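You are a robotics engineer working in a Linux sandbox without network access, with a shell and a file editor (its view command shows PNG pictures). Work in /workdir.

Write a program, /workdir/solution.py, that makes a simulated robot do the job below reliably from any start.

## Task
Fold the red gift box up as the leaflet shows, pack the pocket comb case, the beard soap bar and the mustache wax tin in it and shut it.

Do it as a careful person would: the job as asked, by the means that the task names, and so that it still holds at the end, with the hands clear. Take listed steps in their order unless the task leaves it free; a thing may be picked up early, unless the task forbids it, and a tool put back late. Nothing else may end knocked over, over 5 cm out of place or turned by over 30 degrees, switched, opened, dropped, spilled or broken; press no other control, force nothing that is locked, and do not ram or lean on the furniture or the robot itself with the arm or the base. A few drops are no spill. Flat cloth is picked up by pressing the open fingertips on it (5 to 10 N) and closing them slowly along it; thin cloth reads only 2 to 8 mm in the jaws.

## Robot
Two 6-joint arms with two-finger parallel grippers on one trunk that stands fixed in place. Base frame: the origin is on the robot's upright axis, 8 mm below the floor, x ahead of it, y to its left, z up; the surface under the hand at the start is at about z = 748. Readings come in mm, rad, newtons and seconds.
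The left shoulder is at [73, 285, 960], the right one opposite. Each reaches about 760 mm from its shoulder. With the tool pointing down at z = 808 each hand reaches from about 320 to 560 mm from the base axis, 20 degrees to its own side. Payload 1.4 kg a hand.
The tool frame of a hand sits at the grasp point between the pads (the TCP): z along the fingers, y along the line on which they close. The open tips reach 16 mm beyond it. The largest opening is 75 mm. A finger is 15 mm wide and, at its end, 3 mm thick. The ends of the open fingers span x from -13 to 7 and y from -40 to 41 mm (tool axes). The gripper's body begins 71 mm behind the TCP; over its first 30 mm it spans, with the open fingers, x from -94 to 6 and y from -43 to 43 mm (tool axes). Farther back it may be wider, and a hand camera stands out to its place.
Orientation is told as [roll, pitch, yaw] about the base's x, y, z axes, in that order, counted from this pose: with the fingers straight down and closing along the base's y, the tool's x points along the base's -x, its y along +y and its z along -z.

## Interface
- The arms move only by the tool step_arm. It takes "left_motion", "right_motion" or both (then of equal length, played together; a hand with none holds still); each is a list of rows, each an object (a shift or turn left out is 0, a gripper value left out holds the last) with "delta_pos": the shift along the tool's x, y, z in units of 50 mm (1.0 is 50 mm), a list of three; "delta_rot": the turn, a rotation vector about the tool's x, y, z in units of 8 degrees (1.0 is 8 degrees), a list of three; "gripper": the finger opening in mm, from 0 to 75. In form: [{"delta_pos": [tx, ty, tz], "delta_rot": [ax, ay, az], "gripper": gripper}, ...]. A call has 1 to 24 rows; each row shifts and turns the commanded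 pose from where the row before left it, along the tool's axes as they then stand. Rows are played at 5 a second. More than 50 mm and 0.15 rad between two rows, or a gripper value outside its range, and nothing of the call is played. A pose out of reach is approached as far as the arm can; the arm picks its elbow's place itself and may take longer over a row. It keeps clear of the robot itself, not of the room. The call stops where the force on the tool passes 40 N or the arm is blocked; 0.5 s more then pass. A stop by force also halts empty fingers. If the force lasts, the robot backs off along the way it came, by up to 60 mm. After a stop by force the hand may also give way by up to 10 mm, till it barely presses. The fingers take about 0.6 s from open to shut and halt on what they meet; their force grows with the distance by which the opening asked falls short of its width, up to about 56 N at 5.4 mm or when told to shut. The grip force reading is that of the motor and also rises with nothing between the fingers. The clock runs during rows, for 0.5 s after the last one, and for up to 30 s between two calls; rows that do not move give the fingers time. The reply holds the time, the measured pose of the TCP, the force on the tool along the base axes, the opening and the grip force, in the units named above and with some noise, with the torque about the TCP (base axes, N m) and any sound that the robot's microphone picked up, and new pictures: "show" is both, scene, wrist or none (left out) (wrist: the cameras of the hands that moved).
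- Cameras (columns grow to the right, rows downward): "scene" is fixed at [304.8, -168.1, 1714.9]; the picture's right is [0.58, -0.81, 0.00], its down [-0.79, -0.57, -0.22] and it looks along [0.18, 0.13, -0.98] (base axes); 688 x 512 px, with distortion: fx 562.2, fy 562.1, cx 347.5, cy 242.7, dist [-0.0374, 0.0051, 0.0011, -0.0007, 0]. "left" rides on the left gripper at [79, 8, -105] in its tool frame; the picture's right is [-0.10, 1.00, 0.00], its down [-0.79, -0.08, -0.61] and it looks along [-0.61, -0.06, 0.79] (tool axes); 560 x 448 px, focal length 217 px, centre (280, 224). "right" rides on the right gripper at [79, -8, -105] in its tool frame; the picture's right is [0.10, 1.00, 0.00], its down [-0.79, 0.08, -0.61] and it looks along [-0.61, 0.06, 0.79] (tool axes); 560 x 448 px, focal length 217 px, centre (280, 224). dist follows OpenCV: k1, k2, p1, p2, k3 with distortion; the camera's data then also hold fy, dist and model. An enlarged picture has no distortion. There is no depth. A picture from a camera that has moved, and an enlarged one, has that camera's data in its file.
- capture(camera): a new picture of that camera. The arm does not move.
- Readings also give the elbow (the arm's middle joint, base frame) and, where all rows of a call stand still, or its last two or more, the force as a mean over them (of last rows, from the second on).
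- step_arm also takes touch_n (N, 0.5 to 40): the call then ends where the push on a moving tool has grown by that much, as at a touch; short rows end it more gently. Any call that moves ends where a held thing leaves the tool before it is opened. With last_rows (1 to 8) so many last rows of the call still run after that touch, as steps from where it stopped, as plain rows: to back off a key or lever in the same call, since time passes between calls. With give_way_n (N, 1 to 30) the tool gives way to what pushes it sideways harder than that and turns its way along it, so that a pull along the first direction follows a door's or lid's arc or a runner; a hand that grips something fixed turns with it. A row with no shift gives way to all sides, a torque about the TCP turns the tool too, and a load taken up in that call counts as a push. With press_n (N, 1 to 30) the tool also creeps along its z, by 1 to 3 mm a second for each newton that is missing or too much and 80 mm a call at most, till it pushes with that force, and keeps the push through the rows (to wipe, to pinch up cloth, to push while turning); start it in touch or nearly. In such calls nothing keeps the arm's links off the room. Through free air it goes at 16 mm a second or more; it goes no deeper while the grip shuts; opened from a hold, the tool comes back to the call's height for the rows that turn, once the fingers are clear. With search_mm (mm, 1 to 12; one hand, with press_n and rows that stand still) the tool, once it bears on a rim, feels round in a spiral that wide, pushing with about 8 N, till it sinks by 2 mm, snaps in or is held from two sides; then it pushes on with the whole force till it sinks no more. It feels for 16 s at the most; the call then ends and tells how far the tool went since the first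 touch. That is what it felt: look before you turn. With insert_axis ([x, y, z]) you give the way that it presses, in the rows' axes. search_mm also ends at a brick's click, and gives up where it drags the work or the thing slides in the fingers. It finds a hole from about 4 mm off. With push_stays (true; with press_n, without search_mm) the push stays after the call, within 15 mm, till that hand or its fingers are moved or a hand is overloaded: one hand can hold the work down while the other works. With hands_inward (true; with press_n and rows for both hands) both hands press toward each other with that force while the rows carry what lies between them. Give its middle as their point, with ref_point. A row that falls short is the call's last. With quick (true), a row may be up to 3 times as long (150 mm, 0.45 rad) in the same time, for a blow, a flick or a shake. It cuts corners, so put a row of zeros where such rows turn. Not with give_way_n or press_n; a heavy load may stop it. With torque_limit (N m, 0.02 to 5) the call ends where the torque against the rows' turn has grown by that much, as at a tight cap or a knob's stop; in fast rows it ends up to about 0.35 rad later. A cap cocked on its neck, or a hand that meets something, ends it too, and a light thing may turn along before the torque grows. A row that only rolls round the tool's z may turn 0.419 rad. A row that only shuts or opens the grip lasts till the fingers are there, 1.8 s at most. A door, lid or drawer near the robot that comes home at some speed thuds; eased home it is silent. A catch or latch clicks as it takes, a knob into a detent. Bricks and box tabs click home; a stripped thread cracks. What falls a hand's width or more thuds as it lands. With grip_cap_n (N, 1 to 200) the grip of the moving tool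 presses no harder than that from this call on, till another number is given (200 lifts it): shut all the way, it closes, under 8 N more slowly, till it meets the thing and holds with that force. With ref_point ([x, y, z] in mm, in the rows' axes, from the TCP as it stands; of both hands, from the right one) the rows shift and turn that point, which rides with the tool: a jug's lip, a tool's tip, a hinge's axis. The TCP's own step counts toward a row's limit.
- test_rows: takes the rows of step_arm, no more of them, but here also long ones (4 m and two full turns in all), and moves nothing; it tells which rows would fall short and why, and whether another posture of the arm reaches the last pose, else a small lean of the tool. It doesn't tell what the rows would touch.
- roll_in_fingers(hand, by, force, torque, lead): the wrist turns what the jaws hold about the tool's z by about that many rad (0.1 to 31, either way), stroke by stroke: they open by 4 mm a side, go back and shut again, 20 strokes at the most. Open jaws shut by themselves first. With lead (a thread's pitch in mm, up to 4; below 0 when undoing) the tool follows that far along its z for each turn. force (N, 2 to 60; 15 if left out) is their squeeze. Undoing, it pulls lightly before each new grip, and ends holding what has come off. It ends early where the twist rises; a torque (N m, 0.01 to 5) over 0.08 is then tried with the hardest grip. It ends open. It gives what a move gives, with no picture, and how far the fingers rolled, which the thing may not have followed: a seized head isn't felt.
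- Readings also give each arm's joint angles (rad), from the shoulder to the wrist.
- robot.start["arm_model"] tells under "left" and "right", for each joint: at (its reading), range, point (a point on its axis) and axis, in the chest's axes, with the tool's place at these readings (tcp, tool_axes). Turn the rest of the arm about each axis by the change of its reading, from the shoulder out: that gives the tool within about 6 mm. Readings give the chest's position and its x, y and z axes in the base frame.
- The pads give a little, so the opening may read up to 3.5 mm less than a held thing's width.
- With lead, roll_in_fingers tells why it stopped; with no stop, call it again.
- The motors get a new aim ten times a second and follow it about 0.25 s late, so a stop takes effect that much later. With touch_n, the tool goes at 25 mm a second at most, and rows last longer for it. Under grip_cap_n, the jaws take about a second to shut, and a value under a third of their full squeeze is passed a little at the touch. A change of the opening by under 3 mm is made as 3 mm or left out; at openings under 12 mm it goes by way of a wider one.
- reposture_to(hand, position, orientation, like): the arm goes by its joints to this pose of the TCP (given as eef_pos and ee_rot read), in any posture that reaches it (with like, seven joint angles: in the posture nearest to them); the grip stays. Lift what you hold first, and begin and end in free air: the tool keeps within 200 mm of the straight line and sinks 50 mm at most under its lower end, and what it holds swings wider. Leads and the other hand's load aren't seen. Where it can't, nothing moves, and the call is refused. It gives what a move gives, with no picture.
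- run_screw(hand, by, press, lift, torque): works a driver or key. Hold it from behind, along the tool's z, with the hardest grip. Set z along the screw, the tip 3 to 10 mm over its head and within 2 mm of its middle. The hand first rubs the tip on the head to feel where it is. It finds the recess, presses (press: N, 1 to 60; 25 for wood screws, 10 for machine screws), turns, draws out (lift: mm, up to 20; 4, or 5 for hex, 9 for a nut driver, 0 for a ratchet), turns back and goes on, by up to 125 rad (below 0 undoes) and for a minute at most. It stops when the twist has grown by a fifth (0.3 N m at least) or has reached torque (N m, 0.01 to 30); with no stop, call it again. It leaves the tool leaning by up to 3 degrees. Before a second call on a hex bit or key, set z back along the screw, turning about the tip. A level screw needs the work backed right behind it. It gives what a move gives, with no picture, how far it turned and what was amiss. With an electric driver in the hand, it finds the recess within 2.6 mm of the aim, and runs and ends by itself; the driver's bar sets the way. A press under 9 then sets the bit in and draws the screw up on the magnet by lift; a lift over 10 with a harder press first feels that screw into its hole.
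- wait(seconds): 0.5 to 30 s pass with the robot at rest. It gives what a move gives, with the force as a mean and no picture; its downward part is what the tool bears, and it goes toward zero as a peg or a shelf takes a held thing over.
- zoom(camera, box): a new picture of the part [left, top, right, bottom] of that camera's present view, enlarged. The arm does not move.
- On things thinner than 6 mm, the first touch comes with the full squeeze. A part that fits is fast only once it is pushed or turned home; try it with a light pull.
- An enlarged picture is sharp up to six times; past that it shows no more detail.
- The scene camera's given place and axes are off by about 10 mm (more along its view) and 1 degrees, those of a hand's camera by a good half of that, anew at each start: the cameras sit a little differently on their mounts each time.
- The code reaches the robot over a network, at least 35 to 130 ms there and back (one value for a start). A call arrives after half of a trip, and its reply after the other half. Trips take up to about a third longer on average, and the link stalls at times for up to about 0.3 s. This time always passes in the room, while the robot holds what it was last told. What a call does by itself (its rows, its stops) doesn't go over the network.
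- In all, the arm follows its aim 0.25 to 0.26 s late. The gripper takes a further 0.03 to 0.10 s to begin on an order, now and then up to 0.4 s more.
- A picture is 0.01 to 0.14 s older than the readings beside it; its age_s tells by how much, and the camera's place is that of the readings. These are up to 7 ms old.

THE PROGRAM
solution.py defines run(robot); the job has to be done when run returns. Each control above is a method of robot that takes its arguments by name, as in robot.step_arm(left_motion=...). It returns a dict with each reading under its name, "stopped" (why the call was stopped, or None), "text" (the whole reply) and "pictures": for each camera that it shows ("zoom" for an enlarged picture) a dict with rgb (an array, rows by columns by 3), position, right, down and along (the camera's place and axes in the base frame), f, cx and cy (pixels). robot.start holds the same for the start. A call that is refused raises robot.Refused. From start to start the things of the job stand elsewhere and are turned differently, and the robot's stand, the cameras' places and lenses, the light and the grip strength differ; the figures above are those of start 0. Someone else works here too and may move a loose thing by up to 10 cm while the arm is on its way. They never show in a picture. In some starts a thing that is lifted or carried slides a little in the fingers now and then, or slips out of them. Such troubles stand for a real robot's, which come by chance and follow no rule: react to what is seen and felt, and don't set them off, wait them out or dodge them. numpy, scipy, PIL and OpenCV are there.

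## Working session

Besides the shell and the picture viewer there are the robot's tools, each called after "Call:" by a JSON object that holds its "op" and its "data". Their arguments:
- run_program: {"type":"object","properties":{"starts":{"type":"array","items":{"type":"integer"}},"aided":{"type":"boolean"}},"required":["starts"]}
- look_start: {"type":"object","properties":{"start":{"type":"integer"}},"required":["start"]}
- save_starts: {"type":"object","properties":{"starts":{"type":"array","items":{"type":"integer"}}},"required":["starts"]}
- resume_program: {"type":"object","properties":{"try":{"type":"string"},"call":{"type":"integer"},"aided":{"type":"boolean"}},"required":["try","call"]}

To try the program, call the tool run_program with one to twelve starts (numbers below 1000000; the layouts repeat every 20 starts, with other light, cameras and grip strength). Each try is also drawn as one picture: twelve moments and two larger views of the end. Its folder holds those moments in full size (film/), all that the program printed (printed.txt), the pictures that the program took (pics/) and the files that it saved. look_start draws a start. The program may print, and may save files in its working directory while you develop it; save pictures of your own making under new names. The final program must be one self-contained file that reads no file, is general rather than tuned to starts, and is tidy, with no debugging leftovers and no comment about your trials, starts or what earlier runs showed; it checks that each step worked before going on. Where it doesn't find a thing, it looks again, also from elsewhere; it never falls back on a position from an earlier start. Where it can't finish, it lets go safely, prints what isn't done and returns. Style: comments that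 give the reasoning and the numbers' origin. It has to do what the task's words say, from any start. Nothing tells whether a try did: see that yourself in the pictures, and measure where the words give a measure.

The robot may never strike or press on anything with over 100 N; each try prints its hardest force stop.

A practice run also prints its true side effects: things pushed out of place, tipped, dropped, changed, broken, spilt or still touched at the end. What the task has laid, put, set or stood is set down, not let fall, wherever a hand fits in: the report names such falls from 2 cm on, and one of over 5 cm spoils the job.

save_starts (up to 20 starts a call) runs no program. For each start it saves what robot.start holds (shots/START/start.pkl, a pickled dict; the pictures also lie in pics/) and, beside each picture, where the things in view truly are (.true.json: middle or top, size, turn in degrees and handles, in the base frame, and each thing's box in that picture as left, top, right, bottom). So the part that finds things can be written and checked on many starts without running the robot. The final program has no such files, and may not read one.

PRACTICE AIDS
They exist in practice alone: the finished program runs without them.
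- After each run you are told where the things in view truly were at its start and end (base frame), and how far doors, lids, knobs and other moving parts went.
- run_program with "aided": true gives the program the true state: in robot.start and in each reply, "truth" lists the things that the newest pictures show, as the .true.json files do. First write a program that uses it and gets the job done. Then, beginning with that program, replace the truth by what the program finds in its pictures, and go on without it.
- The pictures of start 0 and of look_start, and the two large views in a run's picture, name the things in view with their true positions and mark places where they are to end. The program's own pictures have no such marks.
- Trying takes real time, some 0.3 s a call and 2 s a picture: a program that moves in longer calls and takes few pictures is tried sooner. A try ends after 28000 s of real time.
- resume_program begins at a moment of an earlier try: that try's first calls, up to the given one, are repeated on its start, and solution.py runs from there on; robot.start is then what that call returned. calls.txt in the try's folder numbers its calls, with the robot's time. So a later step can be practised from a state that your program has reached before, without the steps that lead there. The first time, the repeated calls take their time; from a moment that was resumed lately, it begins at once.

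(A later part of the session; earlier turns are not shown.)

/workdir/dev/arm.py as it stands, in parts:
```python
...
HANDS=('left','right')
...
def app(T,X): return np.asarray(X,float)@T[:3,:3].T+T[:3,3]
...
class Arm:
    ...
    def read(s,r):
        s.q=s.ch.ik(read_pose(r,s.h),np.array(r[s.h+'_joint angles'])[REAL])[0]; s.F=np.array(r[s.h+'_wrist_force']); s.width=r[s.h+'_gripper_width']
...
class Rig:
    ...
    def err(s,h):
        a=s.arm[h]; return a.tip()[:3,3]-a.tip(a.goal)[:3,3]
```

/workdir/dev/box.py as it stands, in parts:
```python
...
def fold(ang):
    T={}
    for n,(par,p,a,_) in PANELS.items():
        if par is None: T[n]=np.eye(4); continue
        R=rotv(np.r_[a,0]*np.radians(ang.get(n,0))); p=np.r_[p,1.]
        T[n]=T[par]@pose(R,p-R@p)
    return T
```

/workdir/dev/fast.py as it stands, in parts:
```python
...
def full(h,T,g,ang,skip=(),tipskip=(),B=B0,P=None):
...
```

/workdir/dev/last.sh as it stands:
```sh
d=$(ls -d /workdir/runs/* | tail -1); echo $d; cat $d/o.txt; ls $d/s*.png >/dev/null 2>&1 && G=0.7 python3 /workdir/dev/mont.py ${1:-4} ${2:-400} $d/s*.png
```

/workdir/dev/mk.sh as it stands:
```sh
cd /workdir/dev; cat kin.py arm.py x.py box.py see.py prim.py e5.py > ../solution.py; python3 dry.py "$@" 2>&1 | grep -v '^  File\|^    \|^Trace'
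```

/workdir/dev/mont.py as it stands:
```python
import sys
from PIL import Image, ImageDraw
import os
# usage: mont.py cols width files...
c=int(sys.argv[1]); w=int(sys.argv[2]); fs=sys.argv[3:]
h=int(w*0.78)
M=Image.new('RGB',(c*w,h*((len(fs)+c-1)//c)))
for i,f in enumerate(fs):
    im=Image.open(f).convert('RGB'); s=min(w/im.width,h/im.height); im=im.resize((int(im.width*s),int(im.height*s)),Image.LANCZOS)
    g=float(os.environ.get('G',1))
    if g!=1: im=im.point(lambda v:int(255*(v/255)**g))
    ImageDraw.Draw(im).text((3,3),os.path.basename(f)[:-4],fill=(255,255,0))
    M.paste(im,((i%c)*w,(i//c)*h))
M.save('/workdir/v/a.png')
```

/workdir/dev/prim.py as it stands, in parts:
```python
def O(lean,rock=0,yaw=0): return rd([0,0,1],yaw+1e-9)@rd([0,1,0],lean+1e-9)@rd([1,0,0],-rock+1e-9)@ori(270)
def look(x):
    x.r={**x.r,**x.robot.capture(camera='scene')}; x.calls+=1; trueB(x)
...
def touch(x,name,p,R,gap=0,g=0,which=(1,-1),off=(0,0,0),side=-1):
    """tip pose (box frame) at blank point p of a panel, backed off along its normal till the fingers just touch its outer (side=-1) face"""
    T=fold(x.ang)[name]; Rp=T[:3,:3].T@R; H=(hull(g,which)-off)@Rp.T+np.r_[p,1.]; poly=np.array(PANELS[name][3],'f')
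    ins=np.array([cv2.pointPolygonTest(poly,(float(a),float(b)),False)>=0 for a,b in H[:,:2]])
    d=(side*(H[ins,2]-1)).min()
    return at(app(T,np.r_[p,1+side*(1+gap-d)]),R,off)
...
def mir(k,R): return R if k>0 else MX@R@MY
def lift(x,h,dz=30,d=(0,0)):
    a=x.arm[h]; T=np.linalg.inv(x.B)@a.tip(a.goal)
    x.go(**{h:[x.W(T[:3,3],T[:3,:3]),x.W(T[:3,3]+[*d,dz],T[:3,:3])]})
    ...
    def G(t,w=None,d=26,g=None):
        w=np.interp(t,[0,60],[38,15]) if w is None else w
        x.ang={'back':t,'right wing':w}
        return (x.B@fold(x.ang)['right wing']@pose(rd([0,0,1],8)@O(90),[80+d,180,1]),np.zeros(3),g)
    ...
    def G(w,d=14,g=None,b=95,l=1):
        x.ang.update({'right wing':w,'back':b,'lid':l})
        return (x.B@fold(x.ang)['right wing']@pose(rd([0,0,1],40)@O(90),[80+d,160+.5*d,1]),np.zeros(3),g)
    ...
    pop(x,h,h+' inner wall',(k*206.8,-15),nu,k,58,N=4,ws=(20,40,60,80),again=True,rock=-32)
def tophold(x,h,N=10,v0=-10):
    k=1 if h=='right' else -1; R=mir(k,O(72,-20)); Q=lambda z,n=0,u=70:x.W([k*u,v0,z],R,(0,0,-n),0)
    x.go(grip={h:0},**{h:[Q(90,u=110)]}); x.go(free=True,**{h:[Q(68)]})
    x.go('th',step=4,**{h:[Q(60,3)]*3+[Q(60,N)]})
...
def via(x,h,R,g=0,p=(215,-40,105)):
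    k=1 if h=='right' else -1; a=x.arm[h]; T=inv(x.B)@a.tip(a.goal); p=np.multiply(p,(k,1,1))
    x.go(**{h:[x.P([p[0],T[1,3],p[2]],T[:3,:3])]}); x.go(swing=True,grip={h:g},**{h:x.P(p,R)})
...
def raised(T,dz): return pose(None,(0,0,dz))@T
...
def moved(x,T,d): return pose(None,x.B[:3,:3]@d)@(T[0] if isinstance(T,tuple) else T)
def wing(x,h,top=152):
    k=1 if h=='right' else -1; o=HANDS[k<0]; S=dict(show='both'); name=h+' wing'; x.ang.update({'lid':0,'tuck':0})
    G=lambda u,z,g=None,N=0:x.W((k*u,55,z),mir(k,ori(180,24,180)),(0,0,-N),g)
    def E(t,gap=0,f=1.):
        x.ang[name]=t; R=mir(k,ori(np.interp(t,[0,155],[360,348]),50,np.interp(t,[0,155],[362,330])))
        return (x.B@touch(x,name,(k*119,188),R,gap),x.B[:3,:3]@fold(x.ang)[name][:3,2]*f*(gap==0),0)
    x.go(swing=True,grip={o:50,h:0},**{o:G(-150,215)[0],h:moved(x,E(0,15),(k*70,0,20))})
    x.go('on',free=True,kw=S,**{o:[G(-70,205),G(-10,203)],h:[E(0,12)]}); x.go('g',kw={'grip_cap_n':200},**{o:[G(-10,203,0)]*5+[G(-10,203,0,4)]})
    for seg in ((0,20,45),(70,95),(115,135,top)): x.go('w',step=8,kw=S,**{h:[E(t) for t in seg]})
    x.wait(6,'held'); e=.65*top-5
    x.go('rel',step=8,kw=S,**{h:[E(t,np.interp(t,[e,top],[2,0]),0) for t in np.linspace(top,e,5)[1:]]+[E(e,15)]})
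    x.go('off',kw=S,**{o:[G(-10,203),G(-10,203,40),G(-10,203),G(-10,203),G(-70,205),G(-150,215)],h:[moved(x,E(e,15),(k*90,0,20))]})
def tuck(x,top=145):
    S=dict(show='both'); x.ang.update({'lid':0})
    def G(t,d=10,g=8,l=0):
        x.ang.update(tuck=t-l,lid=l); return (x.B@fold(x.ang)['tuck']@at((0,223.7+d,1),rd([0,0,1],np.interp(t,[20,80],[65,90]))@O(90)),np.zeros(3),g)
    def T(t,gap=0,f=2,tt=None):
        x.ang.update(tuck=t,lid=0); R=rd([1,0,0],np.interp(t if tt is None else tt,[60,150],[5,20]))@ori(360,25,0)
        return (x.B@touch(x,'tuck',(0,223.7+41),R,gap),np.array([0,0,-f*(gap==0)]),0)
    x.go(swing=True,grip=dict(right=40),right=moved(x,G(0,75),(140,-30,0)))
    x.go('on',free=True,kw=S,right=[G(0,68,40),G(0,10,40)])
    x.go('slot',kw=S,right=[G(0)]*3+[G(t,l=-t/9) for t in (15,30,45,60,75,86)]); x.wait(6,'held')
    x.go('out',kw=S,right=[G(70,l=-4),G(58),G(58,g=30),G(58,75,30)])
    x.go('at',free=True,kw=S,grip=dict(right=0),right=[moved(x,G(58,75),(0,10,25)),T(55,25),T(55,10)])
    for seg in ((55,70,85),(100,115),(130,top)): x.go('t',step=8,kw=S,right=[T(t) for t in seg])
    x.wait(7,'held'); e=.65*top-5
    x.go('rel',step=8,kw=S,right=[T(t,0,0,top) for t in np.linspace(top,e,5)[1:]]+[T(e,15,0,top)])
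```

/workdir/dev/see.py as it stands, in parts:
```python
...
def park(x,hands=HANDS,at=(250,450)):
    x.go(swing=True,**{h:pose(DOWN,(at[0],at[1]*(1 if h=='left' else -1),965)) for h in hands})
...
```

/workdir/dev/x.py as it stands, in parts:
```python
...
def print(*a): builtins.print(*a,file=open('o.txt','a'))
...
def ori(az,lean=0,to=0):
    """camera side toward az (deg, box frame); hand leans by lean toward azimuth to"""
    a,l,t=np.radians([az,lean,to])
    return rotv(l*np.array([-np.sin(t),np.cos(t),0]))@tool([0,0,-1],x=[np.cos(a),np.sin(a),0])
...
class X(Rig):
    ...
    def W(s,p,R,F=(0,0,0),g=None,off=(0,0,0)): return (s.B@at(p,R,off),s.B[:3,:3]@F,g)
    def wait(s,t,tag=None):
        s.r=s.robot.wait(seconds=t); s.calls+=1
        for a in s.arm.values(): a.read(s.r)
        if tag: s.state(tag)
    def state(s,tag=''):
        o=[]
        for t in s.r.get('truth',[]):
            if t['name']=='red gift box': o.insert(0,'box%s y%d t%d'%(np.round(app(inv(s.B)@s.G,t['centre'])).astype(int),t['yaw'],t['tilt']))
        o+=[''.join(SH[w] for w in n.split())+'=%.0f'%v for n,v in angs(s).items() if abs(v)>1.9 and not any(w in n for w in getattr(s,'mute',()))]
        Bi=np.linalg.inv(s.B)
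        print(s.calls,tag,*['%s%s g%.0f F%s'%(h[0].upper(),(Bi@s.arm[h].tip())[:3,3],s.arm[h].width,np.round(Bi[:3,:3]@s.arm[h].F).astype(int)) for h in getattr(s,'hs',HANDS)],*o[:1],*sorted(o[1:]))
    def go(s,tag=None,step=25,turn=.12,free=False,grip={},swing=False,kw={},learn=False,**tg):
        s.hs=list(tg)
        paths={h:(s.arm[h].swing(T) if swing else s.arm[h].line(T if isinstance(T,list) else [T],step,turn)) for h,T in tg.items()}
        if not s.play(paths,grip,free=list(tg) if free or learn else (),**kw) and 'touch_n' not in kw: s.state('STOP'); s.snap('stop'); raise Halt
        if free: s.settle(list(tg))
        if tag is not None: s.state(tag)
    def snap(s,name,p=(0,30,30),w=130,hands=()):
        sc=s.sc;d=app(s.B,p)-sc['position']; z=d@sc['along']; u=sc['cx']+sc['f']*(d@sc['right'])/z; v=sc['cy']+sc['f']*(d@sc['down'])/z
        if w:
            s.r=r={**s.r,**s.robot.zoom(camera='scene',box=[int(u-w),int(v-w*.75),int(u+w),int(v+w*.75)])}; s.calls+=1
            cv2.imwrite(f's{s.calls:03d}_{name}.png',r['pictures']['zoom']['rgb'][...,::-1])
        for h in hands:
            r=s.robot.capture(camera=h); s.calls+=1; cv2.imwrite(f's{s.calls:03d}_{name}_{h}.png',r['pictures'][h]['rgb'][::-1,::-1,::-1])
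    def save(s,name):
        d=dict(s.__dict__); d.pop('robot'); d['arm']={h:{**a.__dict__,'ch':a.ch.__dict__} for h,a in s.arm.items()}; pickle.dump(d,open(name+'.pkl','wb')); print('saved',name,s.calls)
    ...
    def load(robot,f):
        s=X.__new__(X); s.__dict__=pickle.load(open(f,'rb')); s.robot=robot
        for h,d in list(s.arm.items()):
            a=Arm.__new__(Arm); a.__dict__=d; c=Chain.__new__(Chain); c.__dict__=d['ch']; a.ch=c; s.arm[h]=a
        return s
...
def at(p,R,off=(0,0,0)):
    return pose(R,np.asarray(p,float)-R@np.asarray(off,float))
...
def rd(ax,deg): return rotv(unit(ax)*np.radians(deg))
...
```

```bash
cd /workdir && sh dev/last.sh 3 400
```

```text
/workdir/runs/087_start2
497 on L[ -8.9  54.7 203. ] g50 F[1 1 1] R[116.6  75.9 135.2] g0 F[ 0 -1 -2] box[0 0 1] y-91 t0 Rlg=-2
498 g L[ -8.1  56.2 203.9] g1 F[-2 -3  1] box[0 2 1] y-92 t0 Rlg=-2
499 w R[114.2  36.3 133.7] g0 F[ 0  2 -2] box[0 1 1] y-93 t0 Rlg=35
500 w R[ 79.8  17.5 136. ] g0 F[0 2 0] box[0 1 1] y-93 t0 Rlg=98
501 w R[ 47.8  33.5 134.6] g0 F[ 0 -1  1] box[0 1 1] y-93 t0 Rlg=153
502 held R[ 47.4  33.9 135.1] g0 F[ 2 -1  1] box[0 1 1] y-93 t0 Rlg=154
503 rel R[ 94.4  16.4 133.8] g0 F[-2  0  0] box[0 1 1] y-93 t0 Rlg=90
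504 off L[-146.9   57.5  214.4] g40 F[1 2 1] R[185.6  15.3 152.2] g0 F[ 0 -1 -1] box[0 1 1] y-93 t0 Rlg=90
511 on R[  8.   52.8 203.6] g50 F[ 1 -2 -1] L[-119.4   74.3  131.5] g0 F[0 0 0] box[0 0 1] y-93 t0 Rlg=90
512 g R[  8.4  54.4 203.1] g1 F[0 1 5] box[0 0 1] y-93 t0 Rlg=90
513 w L[-114.9   37.3  131.8] g0 F[-1  3  0] box[0 0 1] y-92 t0 Llg=32 Rlg=90
514 w L[-82.   18.  131.9] g0 F[-2  2  0] box[0 0 1] y-92 t0 Llg=95 Rlg=90
515 w L[-51.1  31.4 127.5] g0 F[-2 -1  0] box[0 0 1] y-92 t0 Llg=150 Rlg=90
516 held L[-51.   31.3 127.5] g0 F[-2 -1  0] box[0 0 1] y-92 t0 Llg=149 Rlg=90
517 rel L[-97.6  17.  131.2] g0 F[1 1 0] box[0 0 1] y-92 t0 Llg=88 Rlg=90
518 off R[150.   55.7 213.3] g40 F[-1  1  0] L[-189.    14.2  150.1] g0 F[ 1 -2  0] box[0 0 1] y-92 t0 Llg=88 Rlg=90
saved a 519
525 on R[ -0.9  55.  177.5] g40 F[0 1 0] box[0 0 1] y-92 t0 Llg=88 Rlg=90
526 slot R[  0.3  64.4 171.6] g8 F[ 1 -1  1] box[-3 36  1] y-94 t0 Llg=88 Rlg=90 l=10 tk=65
527 held R[  0.2  64.5 171.4] g8 F[0 0 1] box[-3 36  1] y-94 t0 Llg=88 Rlg=90 l=10 tk=66
528 out R[ -2.2  -6.3 211. ] g30 F[-1  0  0] box[-4 27  1] y-91 t0 Llg=88 Rlg=90 tk=37
532 at R[ -1.3  29.6 206. ] g0 F[ 1 -1 -2] box[-4 27  1] y-91 t0 Llg=88 Rlg=90 tk=37
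533 t R[  5.3  12.2 169.6] g0 F[-1  2  1] box[-4 27  1] y-91 t0 Llg=88 Rlg=90 tk=37
534 t R[  4.4  10.9 148.8] g0 F[-2  1  1] box[-4 27  1] y-91 t0 Llg=88 Rlg=90 tk=37
535 t R[  5.3  20.4 131.2] g0 F[0 0 1] box[-4 27  1] y-91 t0 Llg=88 Rlg=90 tk=37
536 held R[  5.3  20.3 131.1] g0 F[ 1 -1  0] box[-4 27  1] y-91 t0 Llg=88 Rlg=90 tk=37
537 rel R[  0.1  13.8 191. ] g0 F[ 0  0 -2] box[-4 27  1] y-91 t0 Llg=88 Rlg=90 tk=37
saved b 538
```

```bash
cd /workdir; cd dev; python3 - <<'E'
s=open('prim.py').read()
s=s.replace("def G(t,d=10,g=8,l=0):","def G(t,d=10,g=4,l=0):").replace("def tuck(x,top=145)","def tuck(x,top=132)").replace("def wing(x,h,top=152)","def wing(x,h,top=158)").replace("(100,115),(130,top)","(100,115,top)")
s+='''def backstop(x,on=True):
    Q=lambda u,v,z=32,f=0:x.W((u,v,z),mir(-1,O(62,0,15)),(0,-f,0),0,(7,0,0))
    if not on: x.go(left=[Q(-20,70),Q(-150,85,60)]); return
    x.go(swing=True,grip=dict(left=0),left=Q(-170,85,70)[0]); x.go('bs',free=True,left=[Q(-110,80),Q(-18,68),Q(-15,58)])
def close(x):
    S=dict(show='both')
    def T(l,t,gap=0,f=1.5):
        x.ang.update(tuck=t,lid=l); R=rd([1,0,0],np.interp(l,[0,70],[12,42]))@ori(360,20,0)
        return (x.B@touch(x,'tuck',(-10,223.7+25),R,gap),x.B[:3,:3]@fold(x.ang)['tuck'][:3,2]*f*(gap==0),0)
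    x.go('at',free=True,right=[T(0,82,10)])
    for seg in (((0,90),(3,100),(12,110),(25,114)),((40,116),(52,116)),((62,116),),((70,112),),((74,101),(75,98,0,0))): x.go('c',step=8,kw=S,right=[T(*a) for a in seg])
    x.snap('in'); x.go('off',kw=S,right=[T(75,98,15),moved(x,T(75,98,15),(0,0,60))])
    def Ld(l,f=0,gap=0):
        x.ang.update(lid=l,tuck=90); return x.W(app(fold(x.ang)['lid'],(0,205,-gap)),ori(360,20,350),(0,0,-f),0)
    x.go('at',free=True,right=[Ld(65,0,10)])
    for l,f in ((80,1),(90,3),(90,8),(90,15)): x.go('p',step=4,kw=S,right=[Ld(l,f)]*3)
    x.wait(8,'w'); x.go('up',step=8,kw=S,right=[Ld(90),Ld(90,0,60)]); x.wait(10); look(x); x.state('end')
'''
open('prim.py','w').write(s)
E
cat > e5.py <<'E'
def run(robot):
    x=X.load(robot,'/workdir/runs/087_start2/a.pkl')
    backstop(x); tuck(x); look(x); x.save('b'); close(x); backstop(x,False); park(x); x.snap('a')
E
sh mk.sh
```

```text
sol.Unreachable: left 43.9 [-0.   1.6  0.2  1.5  0.6 -0.6] [489. 165. 809.]
```

```bash
cd /workdir/dev; cat > r8.py <<'E'
from fast import *
ang={'back':90,'front':90,'lid':-8,'left wing':92,'right wing':92}
for h in HANDS:
    for n in ('outer','top','inner','front ear','back ear'): ang[h+' '+n]=90
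def f(p):
    R=mir(-1,O(*p)); o=[]
    for q in ((-20,59,25),(-150,75,50)):
        P,d,cl=full('left',at(q,R,(7,0,0)),0,ang,tipskip=('back',)); o+=[round(min(d.values())),cl]
    return min(o[0],o[2],3*o[1][0]+10),p,o
with mp.Pool() as p: print(*sorted(p.map(f,list(itertools.product((35,45,55,65),(-10,0,5,10),(-5,0,5,10,20)))))[::-1][:8],sep='\n')
E
python3 r8.py
```

```text
(24.700000000000003, (35, 10, -5), [44, (4.9, '1:back'), 29, (42.8, '0:left outer')])
(23.5, (45, 10, -5), [43, (4.5, '1:back'), 30, (42.6, '0:left outer')])
(22.9, (55, 10, -5), [29, (4.3, '1:back'), 30, (46.3, '0:left outer')])
(22, (45, 10, 0), [42, (6.3, '1:back'), 22, (43.9, '0:left outer')])
(22.0, (45, 5, 5), [43, (4.0, '8:lid'), 25, (43.4, '0:left outer')])
(22, (35, 10, 0), [36, (6.2, '1:back'), 22, (44.7, '0:left outer')])
(21, (55, 5, 5), [33, (5.5, '1:back'), 21, (46.4, '0:left outer')])
(19.3, (55, 0, 10), [34, (3.1, '8:lid'), 24, (46.2, '0:left outer')])
```

```bash
cd /workdir/dev; sed -i 's/z=32,f=0:x.W((u,v,z),mir(-1,O(62,0,15))/z=25,f=0:x.W((u,v,z),mir(-1,O(50,10,0))/; s/Q(-170,85,70)/Q(-170,75,70)/; s/Q(-150,85,60)/Q(-150,75,60)/; s/Q(-110,80)/Q(-110,75)/' prim.py; sh mk.sh
```

```text
   WARN rows 14 joint (1, 'l4') gap (278.7, 6, 2) body 226 low 81 tip 66
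   HIT (0.7, '0:back', 'l', 7, 8) ['run:681', 'backstop:665']
```

```bash
cd /workdir/dev; sed -i 's/O(50,10,0)/O(46,9,-3)/; s/Q(-170,75,70)/Q(-150,75,60)/' prim.py; sh mk.sh
```

```text
   HIT (0.6, '0:back', 'l', 7, 8) ['run:681', 'backstop:665']
```

Call:
{"op": "resume_program", "data": {"try": "087_start2", "call": 519, "aided": true}}

```text
start 2: the program crashed; ended at 1004 s after 36 calls; force stops 0; side effects: none; picture: runs/088_start2/film.png
truly, at the start (base frame, mm): red gift box middle [294.0, -11.0, 740.0], turned -96.0 degrees; pocket comb case middle [451.0, -274.0, 747.0], turned 103.0 degrees; red gift box inside top [298.0, -12.0, 741.0], turned -96.0 degrees; beard soap bar middle [376.0, -442.0, 749.0], turned -41.0 degrees; mustache wax tin middle [416.0, 338.0, 748.0], turned 178.0 degrees; red gift box front wall middle [210.0, -2.0, 740.0], turned to 0.0 degrees (shut 90.0, open 0.0); red gift box left outer wall middle [306.0, 106.0, 740.0], turned to -0.0 degrees (shut 90.0, open 0.0); red gift box left front ear middle [223.0, 107.0, 740.0], turned to -0.0 degrees (shut 90.0, open 0.0); red gift box left wall top middle [310.0, 137.0, 740.0], turned to 0.0 degrees (shut 90.0, open 0.0); red gift box right wall top middle [279.0, -159.0, 740.0], turned to 0.0 degrees (shut 90.0, open 0.0); red gift box right inner wall middle [276.0, -190.0, 740.0], turned to 0.0 degrees (shut 90.0, open 0.0); red gift box back wall middle [379.0, -20.0, 740.0], turned to -0.0 degrees (shut 90.0, open 0.0); red gift box right outer wall middle [282.0, -128.0, 740.0], turned to -0.0 degrees (shut 90.0, open 0.0); red gift box left back ear middle [389.0, 90.0, 740.0], turned to 0.0 degrees (shut 90.0, open 0.0); red gift box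 left inner wall middle [313.0, 167.0, 740.0], turned to 0.0 degrees (shut 90.0, open 0.0); red gift box right back ear middle [366.0, -130.0, 740.0], turned to 0.0 degrees (shut 90.0, open 0.0)
truly, at the end (base frame, mm): red gift box middle [377.0, 5.0, 740.0], turned -100.0 degrees; pocket comb case middle [344.0, -8.0, 749.0], turned -103.0 degrees; red gift box inside top [381.0, 4.0, 741.0], turned -100.0 degrees; beard soap bar middle [394.0, -38.0, 751.0], turned 82.0 degrees; mustache wax tin middle [398.0, 42.0, 750.0], turned 172.0 degrees; red gift box back wall middle [432.0, -5.0, 770.0], turned to 89.8 degrees (shut 90.0, open 0.0); red gift box left back ear middle [422.0, 84.0, 768.0], turned to 89.5 degrees (shut 90.0, open 0.0); red gift box tuck flap middle [412.0, -1.0, 921.0], turned to 61.8 degrees (shut 90.0, open 0.0); red gift box lid middle [433.0, -5.0, 853.0], turned to -0.8 degrees (shut 90.0, open 0.0); red gift box left inner wall middle [391.0, 87.0, 769.0], turned to 84.0 degrees (shut 90.0, open 0.0); red gift box right lid wing middle [399.0, -80.0, 855.0], turned to 90.3 degrees (shut 90.0, open 0.0); red gift box left outer wall middle [392.0, 92.0, 770.0], turned to 89.6 degrees (shut 90.0, open 0.0); red gift box left wall top middle [391.0, 90.0, 798.0], turned to 95.8 degrees (shut 90.0, open 0.0); red gift box left lid wing middle [425.0, 78.0, 855.0], turned to 87.7 degrees (shut 90.0, open 0.0); red gift box front wall middle [321.0, 14.0, 769.0], turned to 89.3 degrees (shut 90.0, open 0.0); red gift box right wall top middle [363.0, -80.0, 798.0], turned to 91.2 degrees (shut 90.0, open 0.0)
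truly, parts that move: red gift box front wall turns from 90 (shut) to 0 (open) degrees: 0 at the start, 0 to 89.5 on the way, 89.3 at the end; red gift box left outer wall turns from 90 (shut) to 0 (open) degrees: -0 at the start, -0 to 89.6 on the way, 89.6 at the end; red gift box left front ear turns from 90 (shut) to 0 (open) degrees: -0 at the start, -0 to 89.5 on the way, 89.5 at the end; red gift box left wall top turns from 90 (shut) to 0 (open) degrees: 0 at the start, 0 to 96 on the way, 95.8 at the end; red gift box right wall top turns from 90 (shut) to 0 (open) degrees: 0 at the start, 0 to 91.2 on the way, 91.2 at the end; red gift box right inner wall turns from 90 (shut) to 0 (open) degrees: 0 at the start, 0 to 88.1 on the way, 88.1 at the end; red gift box back wall turns from 90 (shut) to 0 (open) degrees: -0 at the start, -0 to 91.3 on the way, 89.8 at the end; red gift box right outer wall turns from 90 (shut) to 0 (open) degrees: -0 at the start, -0 to 89.5 on the way, 89.5 at the end
Traceback (most recent call last):
  File "solution.py", line 681, in run
    backstop(x); tuck(x); look(x); x.save('b'); close(x); backstop(x,False); park(x); x.snap('a')
                                                          ~~~~~~~~^^^^^^^^^
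  File "solution.py", line 664, in backstop
    if not on: x.go(left=[Q(-20,70),Q(-150,75,60)]); return
               ~~~~^^^^^^^^^^^^^^^^^^^^^^^^^^^^^^^^
  File "solution.py", line 188, in go
    paths={h:(s.arm[h].swing(T) if swing else s.arm[h].line(T if isinstance(T,list) else [T],step,turn)) for h,T in tg.items()}
                                              ~~~~~~~~~~~~~^^^^^^^^^^^^^^^^^^^^^^^^^^^^^^^^^^^^^^^^^^^^
  File "solution.py", line 101, in line
    t=(i+1)/n; q=s.solve(between(A,B,t),q); out.append((q,FA+t*(FB-FA),gA+t*(gB-gA)))
                 ~~~~~~~^^^^^^^^^^^^^^^^^^
  File "solution.py", line 92, in solve
    if e>1: raise Unreachable(f'{s.h} {e:.1f} {np.round(qt,2)} {np.round(T[:3,3])}')
            ^^^^^^^^^^^^^^^^^^^^^^^^^^^^^^^^^^^^^^^^^^^^^^^^^^^^^^^^^^^^^^^^^^^^^^^^
<run_path>.Unreachable: left 21.7 [ 0.1  1.4  0.4  1.5  0.8 -0.2] [483. 138. 798.]
```

```bash
cd /workdir && sh dev/last.sh 3 500
```

```text
/workdir/runs/088_start2
522 bs L[-16.7  65.7  23.4] g0 F[-1  3 -2] box[0 0 1] y-92 t0 Llg=88 Rlg=90
525 on R[ -0.   54.9 179.2] g40 F[-1  1  0] box[0 0 1] y-92 t0 Llg=88 Rlg=90
526 slot R[ -1.6  63.2 169.9] g3 F[ 1 -1  1] box[-6  2  2] y-93 t0 Llg=88 Rlg=90 l=-3 tk=86
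527 held R[ -1.3  63.5 170. ] g3 F[ 1 -1  1] box[-6  2  1] y-93 t0 Llg=88 Rlg=90 l=-3 tk=86
528 out R[ -1.6  -6.7 210.1] g30 F[ 0  0 -1] box[-6  2  1] y-92 t0 Llg=88 tk=50
529 at R[ -0.2  31.4 205.5] g0 F[-2  3  0] box[-6  2  1] y-92 t0 Llg=88 Rlg=90 tk=50
530 t R[  4.4  12.8 175.2] g0 F[-1  2  2] box[-6  2  1] y-92 t0 Llg=88 Rlg=90 l=5 tk=79
531 t R[  4.2  19.4 147.5] g0 F[0 1 2] box[-6  2  1] y-92 t0 Llg=88 Rlg=90 l=6 tk=131
532 held R[  4.2  19.4 147.4] g0 F[0 0 2] box[-6  2  1] y-92 t0 Llg=88 Rlg=90 l=6 tk=130
533 rel R[ -0.6  17.7 195.2] g0 F[0 0 0] box[-6  2  1] y-92 t0 Llg=88 Rlg=90 tk=77
saved b 534
538 at R[ -9.9  32.7 186.2] g0 F[-1  0  0] box[0 0 1] y-92 t0 Llg=88 Rlg=90 tk=77
539 c R[ -8.6  -0.8 150.5] g0 F[0 1 1] box[0 0 1] y-93 t0 Llg=88 Rlg=90 l=11 tk=111
540 c R[-10.4 -36.  106.2] g0 F[-1  1  1] box[0 0 1] y-93 t0 Llg=88 Rlg=90 tk=77
541 c R[ -9.9 -41.7  88.6] g0 F[-1  1  1] box[0 0 1] y-93 t0 Llg=88 Rlg=90 tk=77
542 c R[ -9.  -45.9  75.5] g0 F[0 1 1] box[0 0 1] y-93 t0 Llg=88
543 c R[ -9.2 -55.8  64.1] g0 F[0 0 1] box[0 0 1] y-93 t0 Llg=88
545 off R[-12.  -73.1 126.1] g0 F[ 1  1 -1] box[0 0 1] y-93 t0 Llg=88 tk=77
547 at R[ -0.6 -22.9 108.1] g0 F[-2  0  1] box[0 0 1] y-93 t0 Llg=88 Rlg=90 tk=77
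548 p R[  1.5 -32.   75.8] g0 F[0 1 1] box[0 0 1] y-93 t0 Rlg=90 l=4 tk=100
549 p R[  4.3 -39.7  53.6] g0 F[ 1 -1  2] box[0 0 1] y-93 t0 l=7
550 p R[ 16.3 -50.2  38.1] g0 F[0 0 0] box[0 0 1] y-92 t0
551 p R[ 35.6 -65.6  20. ] g0 F[1 0 0] box[  3 -15   1] y-100 t0
552 w R[ 35.6 -65.6  20. ] g0 F[1 0 1] box[  3 -15   1] y-100 t0
553 up R[  0.6 -34.9 119.6] g0 F[ 1  0 -1] box[  3 -15   1] y-100 t0 Llg=88 Rlg=90 tk=61
555 end R[  0.1 -20.1 119.5] g0 F[ 0  1 -1] box[0 0 1] y-100 t0 Llg=88 Rlg=90 tk=62
```

View /workdir/v/a.png

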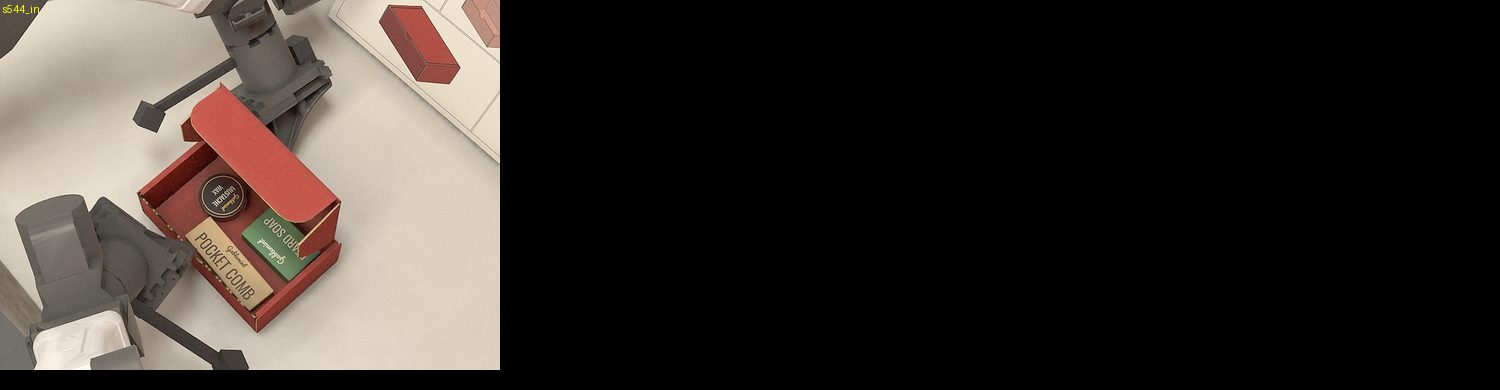

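```bash
cd /workdir; cd dev; python3 - <<'E'
s=open('prim.py').read()
s=s[:s.index('def backstop(')]
s+='''def close(x):
    S=dict(show='both')
    def Ld(l,gap=0,f=1.,F=0):
        x.ang['lid']=l; R=rd([1,0,0],np.interp(l,[0,45,90],[-3,0,5])+1e-9)@ori(360,np.interp(l,[0,60],[38,30]),0)
        return (x.B@touch(x,'lid',(18,114.3+88),R,gap),x.B[:3,:3]@fold(x.ang)['lid'][:3,2]*f*(gap==0)+[0,0,-F],0)
    def T(l,t,gap=0,f=1.2):
        x.ang.update(tuck=t,lid=l); R=rd([1,0,0],40)@ori(180,30,180)
        return (x.B@touch(x,'tuck',(-22,223.7+30),R,gap),x.B[:3,:3]@fold(x.ang)['tuck'][:3,2]*f*(gap==0),0)
    x.ang['tuck']=78
    x.go('at',free=True,right=[raised(Ld(0,8)[0],45),Ld(0,8)])
    x.go('l',step=8,kw=S,right=[Ld(l) for l in (0,10,20,30,42)])
    lift(x,'left',10,(-60,-10)); x.go(swing=True,left=moved(x,T(52,78,20),(-110,-10,0))); look(x)
    x.go('at',kw=S,right=[Ld(52)]); x.go('at',free=True,left=[T(52,78,15)])
    for seg in (((52,80),(52,100),(53,116)),((62,116),),((69,112),),((73,102),)): x.go('c',step=6,kw=S,left=[T(*a) for a in seg],right=[Ld(a[0]) for a in seg])
    x.snap('in'); x.go('off',kw=S,left=[T(73,102,15),moved(x,T(73,102,15),(-100,0,40))])
    for l,f in ((80,1),(90,2),(90,5),(90,10)):
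        x.go('p',step=4,kw=S,right=[Ld(l,F=f)]*3)
        if x.arm['right'].err('right')[2]<-9: break
    x.wait(8,'w'); x.go('up',step=8,kw=S,right=[Ld(90),Ld(90,60)]); x.wait(10); look(x); x.state('end')
'''
open('prim.py','w').write(s)
E
cat > e5.py <<'E'
def run(robot):
    x=X.load(robot,'/workdir/runs/087_start2/a.pkl')
    via(x,'left',mir(-1,O(72,-20))); tophold(x,'left',10,-30); tuck(x); look(x); x.save('b'); close(x); park(x); x.snap('a')
E
sh mk.sh
```

```text
AttributeError: 'Arm' object has no attribute 'err'
```

```bash
cd /workdir/dev; sed -i "s/x.arm\['right'\].err('right')/x.err('right')/" prim.py; A=1 sh mk.sh | cut -c1-120
```

```text
th rows 7 joint (24, 'l4') gap (269.4, 4, 0) body 50 low 44 tip 99 l0:left front ear=2 l0:left outer=2 l0:left top=0 l0:
on rows 9 joint (16, 'r4') gap (144.9, 4, 0) body 50 low 44 tip 176 l0:left front ear=2 l0:left outer=2 l0:left top=0 l0
slot rows 20 joint (20, 'r4') gap (41.0, 6, 8) body 50 low 44 tip 131 l0:left front ear=2 l0:left outer=2 l0:left top=0 
out rows 9 joint (27, 'r5') gap (61.9, 8, 8) body 50 low 44 tip 158 l0:left front ear=2 l0:left outer=2 l0:left top=0 l0
at rows 12 joint (32, 'r4') gap (137.3, 16, 12) body 50 low 44 tip 200 l0:left front ear=2 l0:left outer=2 l0:left top=0
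t rows 6 joint (37, 'r4') gap (137.0, 4, 0) body 50 low 44 tip 99 l0:left front ear=2 l0:left outer=2 l0:left top=0 l0:l
t rows 6 joint (52, 'r4') gap (113.7, 4, 0) body 50 low 44 tip 99 l0:left front ear=2 l0:left outer=2 l0:left top=0 l0:l
rel rows 10 joint (54, 'r4') gap (120.9, 4, 0) body 50 low 44 tip 153 l0:left front ear=2 l0:left outer=2 l0:left top=0 
at rows 6 joint (37, 'r4') gap (154.1, 4, 0) body 50 low 44 tip 143 l0:left front ear=2 l0:left outer=2 l0:left top=0 l0
l rows 12 joint (48, 'r4') gap (110.3, 4, 0) body 50 low 44 tip 125 l0:left front ear=2 l0:left outer=2 l0:left top=0 l0
at rows 1 joint (61, 'r4') gap (103.7, 2, 8) body 83 low 148 tip 114 r0:lid=3
at rows 5 joint (16, 'l3') gap (45.3, 8, 8) body 84 low 144 tip 118 r0:lid=3
c rows 7 joint (31, 'l3') gap (31.3, 8, 8) body 83 low 118 tip 92 l0:tuck=4 r0:lid=3
c rows 3 joint (30, 'l3') gap (27.3, 8, 8) body 71 low 102 tip 76 l0:tuck=4 r0:lid=3
c rows 3 joint (29, 'l3') gap (25.7, 8, 8) body 61 low 90 tip 64 l0:tuck=4 r0:lid=3
c rows 2 joint (28, 'l3') gap (28.1, 8, 8) body 53 low 83 tip 57 l4:front=4 l0:tuck=4 r0:lid=3
off rows 6 joint (13, 'l3') gap (42.2, 8, 8) body 53 low 101 tip 75 r0:lid=3
p rows 5 joint (59, 'r3') gap (72.8, 2, 8) body 70 low 125 tip 99 r0:lid=5
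p rows 6 joint (56, 'r3') gap (73.2, 2, 8) body 70 low 110 tip 99 r0:lid=5
p rows 3 joint (56, 'r3') gap (73.9, 2, 8) body 70 low 110 tip 99 r0:lid=5
p rows 4 joint (56, 'r3') gap (73.9, 2, 8) body 70 low 110 tip 99 r0:lid=5
up rows 12 joint (56, 'r3') gap (70.7, 2, 8) body 70 low 110 tip 75
end rows 12 joint (56, 'r3') gap (70.7, 2, 8) body 70 low 110 tip 75
```

Call:
{"op": "resume_program", "data": {"try": "087_start2", "call": 519, "aided": true}}

```text
start 2: the program ran to its end; ended at 1025 s after 53 calls; force stops 0; side effects: none; picture: runs/089_start2/film.png
truly, at the start (base frame, mm): red gift box middle [294.0, -11.0, 740.0], turned -96.0 degrees; pocket comb case middle [451.0, -274.0, 747.0], turned 103.0 degrees; red gift box inside top [298.0, -12.0, 741.0], turned -96.0 degrees; beard soap bar middle [376.0, -442.0, 749.0], turned -41.0 degrees; mustache wax tin middle [416.0, 338.0, 748.0], turned 178.0 degrees; red gift box front wall middle [210.0, -2.0, 740.0], turned to 0.0 degrees (shut 90.0, open 0.0); red gift box left outer wall middle [306.0, 106.0, 740.0], turned to -0.0 degrees (shut 90.0, open 0.0); red gift box left front ear middle [223.0, 107.0, 740.0], turned to -0.0 degrees (shut 90.0, open 0.0); red gift box left wall top middle [310.0, 137.0, 740.0], turned to 0.0 degrees (shut 90.0, open 0.0); red gift box right wall top middle [279.0, -159.0, 740.0], turned to 0.0 degrees (shut 90.0, open 0.0); red gift box right inner wall middle [276.0, -190.0, 740.0], turned to 0.0 degrees (shut 90.0, open 0.0); red gift box back wall middle [379.0, -20.0, 740.0], turned to -0.0 degrees (shut 90.0, open 0.0); red gift box right outer wall middle [282.0, -128.0, 740.0], turned to -0.0 degrees (shut 90.0, open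 0.0); red gift box left back ear middle [389.0, 90.0, 740.0], turned to 0.0 degrees (shut 90.0, open 0.0); red gift box left inner wall middle [313.0, 167.0, 740.0], turned to 0.0 degrees (shut 90.0, open 0.0); red gift box right back ear middle [366.0, -130.0, 740.0], turned to 0.0 degrees (shut 90.0, open 0.0)
truly, at the end (base frame, mm): red gift box middle [295.0, 42.0, 740.0], turned -126.0 degrees; pocket comb case middle [263.0, 44.0, 749.0], turned -127.0 degrees; beard soap bar middle [297.0, -4.0, 751.0], turned 56.0 degrees; mustache wax tin middle [334.0, 65.0, 750.0], turned 145.0 degrees; red gift box left front ear middle [319.0, 130.0, 768.0], turned to 89.5 degrees (shut 90.0, open 0.0); red gift box left lid wing middle [354.0, 99.0, 844.0], turned to 87.7 degrees (shut 90.0, open 0.0); red gift box left wall top middle [345.0, 112.0, 798.0], turned to 96.4 degrees (shut 90.0, open 0.0); red gift box left outer wall middle [347.0, 113.0, 770.0], turned to 89.6 degrees (shut 90.0, open 0.0); red gift box tuck flap middle [287.0, 47.0, 898.0], turned to 76.1 degrees (shut 90.0, open 0.0); red gift box left inner wall middle [344.0, 110.0, 769.0], turned to 84.0 degrees (shut 90.0, open 0.0); red gift box front wall middle [249.0, 74.0, 769.0], turned to 89.5 degrees (shut 90.0, open 0.0); red gift box right lid wing middle [260.0, -32.0, 844.0], turned to 90.3 degrees (shut 90.0, open 0.0)
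truly, parts that move: red gift box front wall turns from 90 (shut) to 0 (open) degrees: 0 at the start, 0 to 89.5 on the way, 89.5 at the end; red gift box left outer wall turns from 90 (shut) to 0 (open) degrees: -0 at the start, -0 to 89.9 on the way, 89.6 at the end; red gift box left front ear turns from 90 (shut) to 0 (open) degrees: -0 at the start, -0 to 89.7 on the way, 89.5 at the end; red gift box left wall top turns from 90 (shut) to 0 (open) degrees: 0 at the start, 0 to 96.4 on the way, 96.4 at the end; red gift box right wall top turns from 90 (shut) to 0 (open) degrees: 0 at the start, 0 to 91.2 on the way, 91.2 at the end; red gift box right inner wall turns from 90 (shut) to 0 (open) degrees: 0 at the start, 0 to 88.1 on the way, 88.1 at the end; red gift box back wall turns from 90 (shut) to 0 (open) degrees: -0 at the start, -0 to 91.3 on the way, 91.3 at the end; red gift box right outer wall turns from 90 (shut) to 0 (open) degrees: -0 at the start, -0 to 89.5 on the way, 89.5 at the end
```

```bash
cd /workdir && sh dev/last.sh 3 500
```

```text
/workdir/runs/089_start2
528 th L[-70.8 -33.   58.2] g0 F[ 1 -1 10] box[0 0 1] y-92 t0 Llg=88 Rlg=90
532 on R[ -1.7  53.8 178.4] g40 F[-3  4  1] box[0 0 1] y-92 t0 Llg=88 Rlg=90
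533 slot R[  3.3  65.  169.9] g4 F[2 0 1] box[0 1 1] y-92 t0 Llg=88 Rlg=90 l=-4 tk=88
534 held R[  3.3  65.  169.8] g3 F[ 0 -1  1] box[0 1 1] y-92 t0 Llg=88 Rlg=90 l=-4 tk=88
535 out R[ -2.7  -7.5 212.9] g30 F[-2  2  0] box[0 1 1] y-92 t0 Llg=88 Rlg=90 tk=50
537 at R[  1.   31.4 204.7] g0 F[-2  2  0] box[0 1 1] y-92 t0 Llg=88 Rlg=90 tk=50
538 t R[  3.   11.1 174.5] g0 F[0 2 3] box[0 1 1] y-92 t0 Llg=88 Rlg=90 l=6 tk=78
539 t R[  2.7  18.8 147.1] g0 F[-1  1  3] box[0 1 1] y-92 t0 Llg=88 Rlg=90 l=6 tk=131
540 held R[  2.6  18.8 147. ] g0 F[0 1 2] box[0 1 1] y-92 t0 Llg=88 Rlg=90 l=6 tk=130
541 rel R[  0.1  17.2 194.2] g0 F[ 0 -1  0] box[0 1 1] y-92 t0 Llg=88 Rlg=90 tk=77
saved b 542
547 at R[ 18.   74.8 149.5] g0 F[-1 -2  0] box[0 0 1] y-92 t0 Llg=88 Rlg=90 tk=77
548 l R[ 19.3   5.4 130.8] g0 F[-1  3  0] box[0 0 1] y-92 t0 Llg=88 Rlg=90 l=35 tk=77
553 at R[ 18.5 -11.4 120.3] g0 F[-1  2  1] box[ -4 -31   1] y-111 t0 Llg=88 Rlg=90 l=28 tk=77
558 at L[-22.1 -67.3 122. ] g0 F[-1  0 -2] box[ -4 -31   1] y-111 t0 Llg=88 Rlg=90 l=26 tk=74
559 c L[-26.4 -46.7  90.3] g0 F[ 0 -2  0] R[ 17.6  -7.7 121. ] g0 F[-1  3  1] box[ -6 -33   1] y-112 t0 Llg=88 Rlg=90 l=22 tk=101
560 c L[-25.5 -45.2  79.6] g0 F[-1 -1  1] R[ 15.7  -8.6 113.4] g0 F[0 3 3] box[ -7 -33   1] y-112 t0 Llg=88 Rlg=90 l=25 tk=106
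561 c L[-25.1 -49.1  67. ] g0 F[-2 -1  1] R[ 13.9 -11.5 105.5] g0 F[1 1 2] box[ -6 -34   1] y-113 t0 Llg=88 Rlg=90 l=31 tk=107
562 c L[-25.4 -55.4  60.4] g0 F[0 0 0] R[ 12.5 -12.7 100. ] g0 F[1 3 3] box[ -6 -34   1] y-113 t0 Llg=88 Rlg=90 l=35 tk=103
564 off L[-118.6  -70.2  106.6] g0 F[1 0 0] box[ -6 -35   1] y-113 t0 Llg=88 Rlg=90 l=37 tk=77
565 p R[ 22.5 -30.7  75.4] g0 F[0 1 2] box[-13 -71   1] y-120 t0 Llg=88 Rlg=90 l=24 tk=76
566 p R[ 30.4 -37.9  53.8] g0 F[0 0 1] box[-20 -81   1] y-126 t0 Llg=88 Rlg=90 l=22 tk=76
567 w R[ 30.4 -37.9  53.8] g0 F[-1  1  0] box[-20 -81   1] y-126 t0 Llg=88 Rlg=90 l=22 tk=76
568 up R[ 19.2 -32.8 124.2] g0 F[0 0 0] box[-20 -81   1] y-126 t0 Llg=88 Rlg=90 l=19 tk=76
570 end R[ 15.9  60.  124.2] g0 F[ 0  0 -1] box[-1  0  1] y-126 t0 Llg=88 Rlg=90 l=19 tk=76
```

View /workdir/v/a.png

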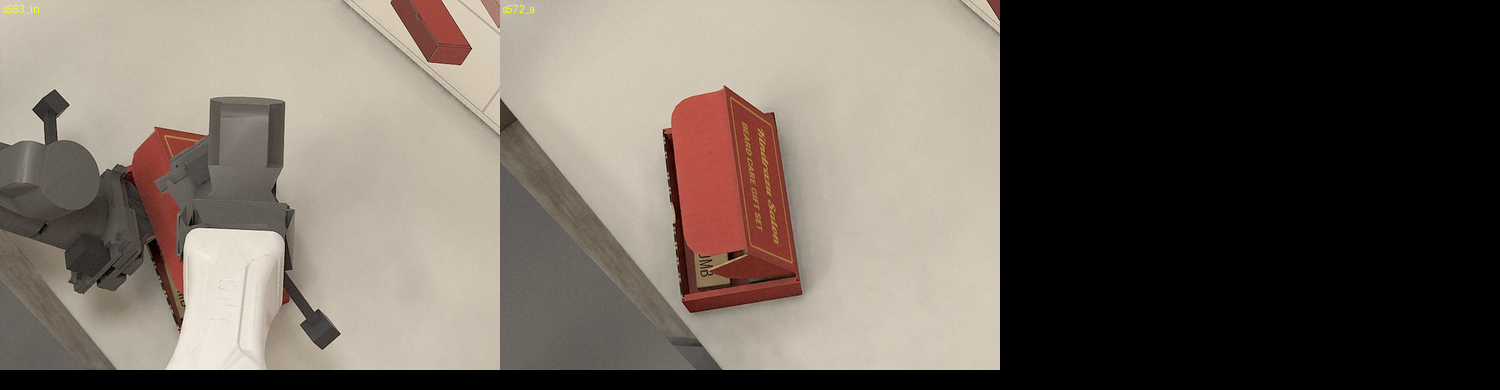

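```bash
cd /workdir/dev; python3 - <<'E'
s=open('prim.py').read()
s=s.replace("""def tophold(x,h,N=10,v0=-10):
    k=1 if h=='right' else -1; R=mir(k,O(72,-20)); Q=lambda z,n=0,u=70:""","""def tophold(x,h,N=10,v0=-10,u0=70,rock=-20):
    k=1 if h=='right' else -1; R=mir(k,O(72,rock)); Q=lambda z,n=0,u=u0:""")
s=s.replace("def Ld(l,gap=0,f=1.,F=0):","def Ld(l,gap=0,f=2.,F=0):").replace("(18,114.3+88)","(u0,114.3+88)").replace("    x.ang['tuck']=78\n","    x.ang['tuck']=78; u0=0\n")
s=s.replace("""    x.go('l',step=8,kw=S,right=[Ld(l) for l in (0,10,20,30,42)])
""","""    for seg in ((0,10,20),(30,45),(60,72)): x.go('l',step=8,kw=S,right=[Ld(l,f=2.5,F=1) for l in seg])
    x.wait(8,'w'); x.go('back',step=8,kw=S,right=[Ld(54,f=1)])
""").replace("x.go('at',kw=S,right=[Ld(52)]); ","").replace("(-22,223.7+30)","(-38,223.7+30)")
open('prim.py','w').write(s)
E
cat > e5.py <<'E'
def run(robot):
    x=X.load(robot,'/workdir/runs/089_start2/b.pkl')
    lift(x,'left',10,(-40,0)); tophold(x,'left',14,-52,73,-32); close(x); park(x); x.snap('a')
E
A=1 sh mk.sh | cut -c1-70 | grep -v '^p \|^l '
```

```text
sol.Unreachable: left 3.8 [ 0.2  0.8  2.8 -1.5  0.8  1.1] [342.  95. 8
```

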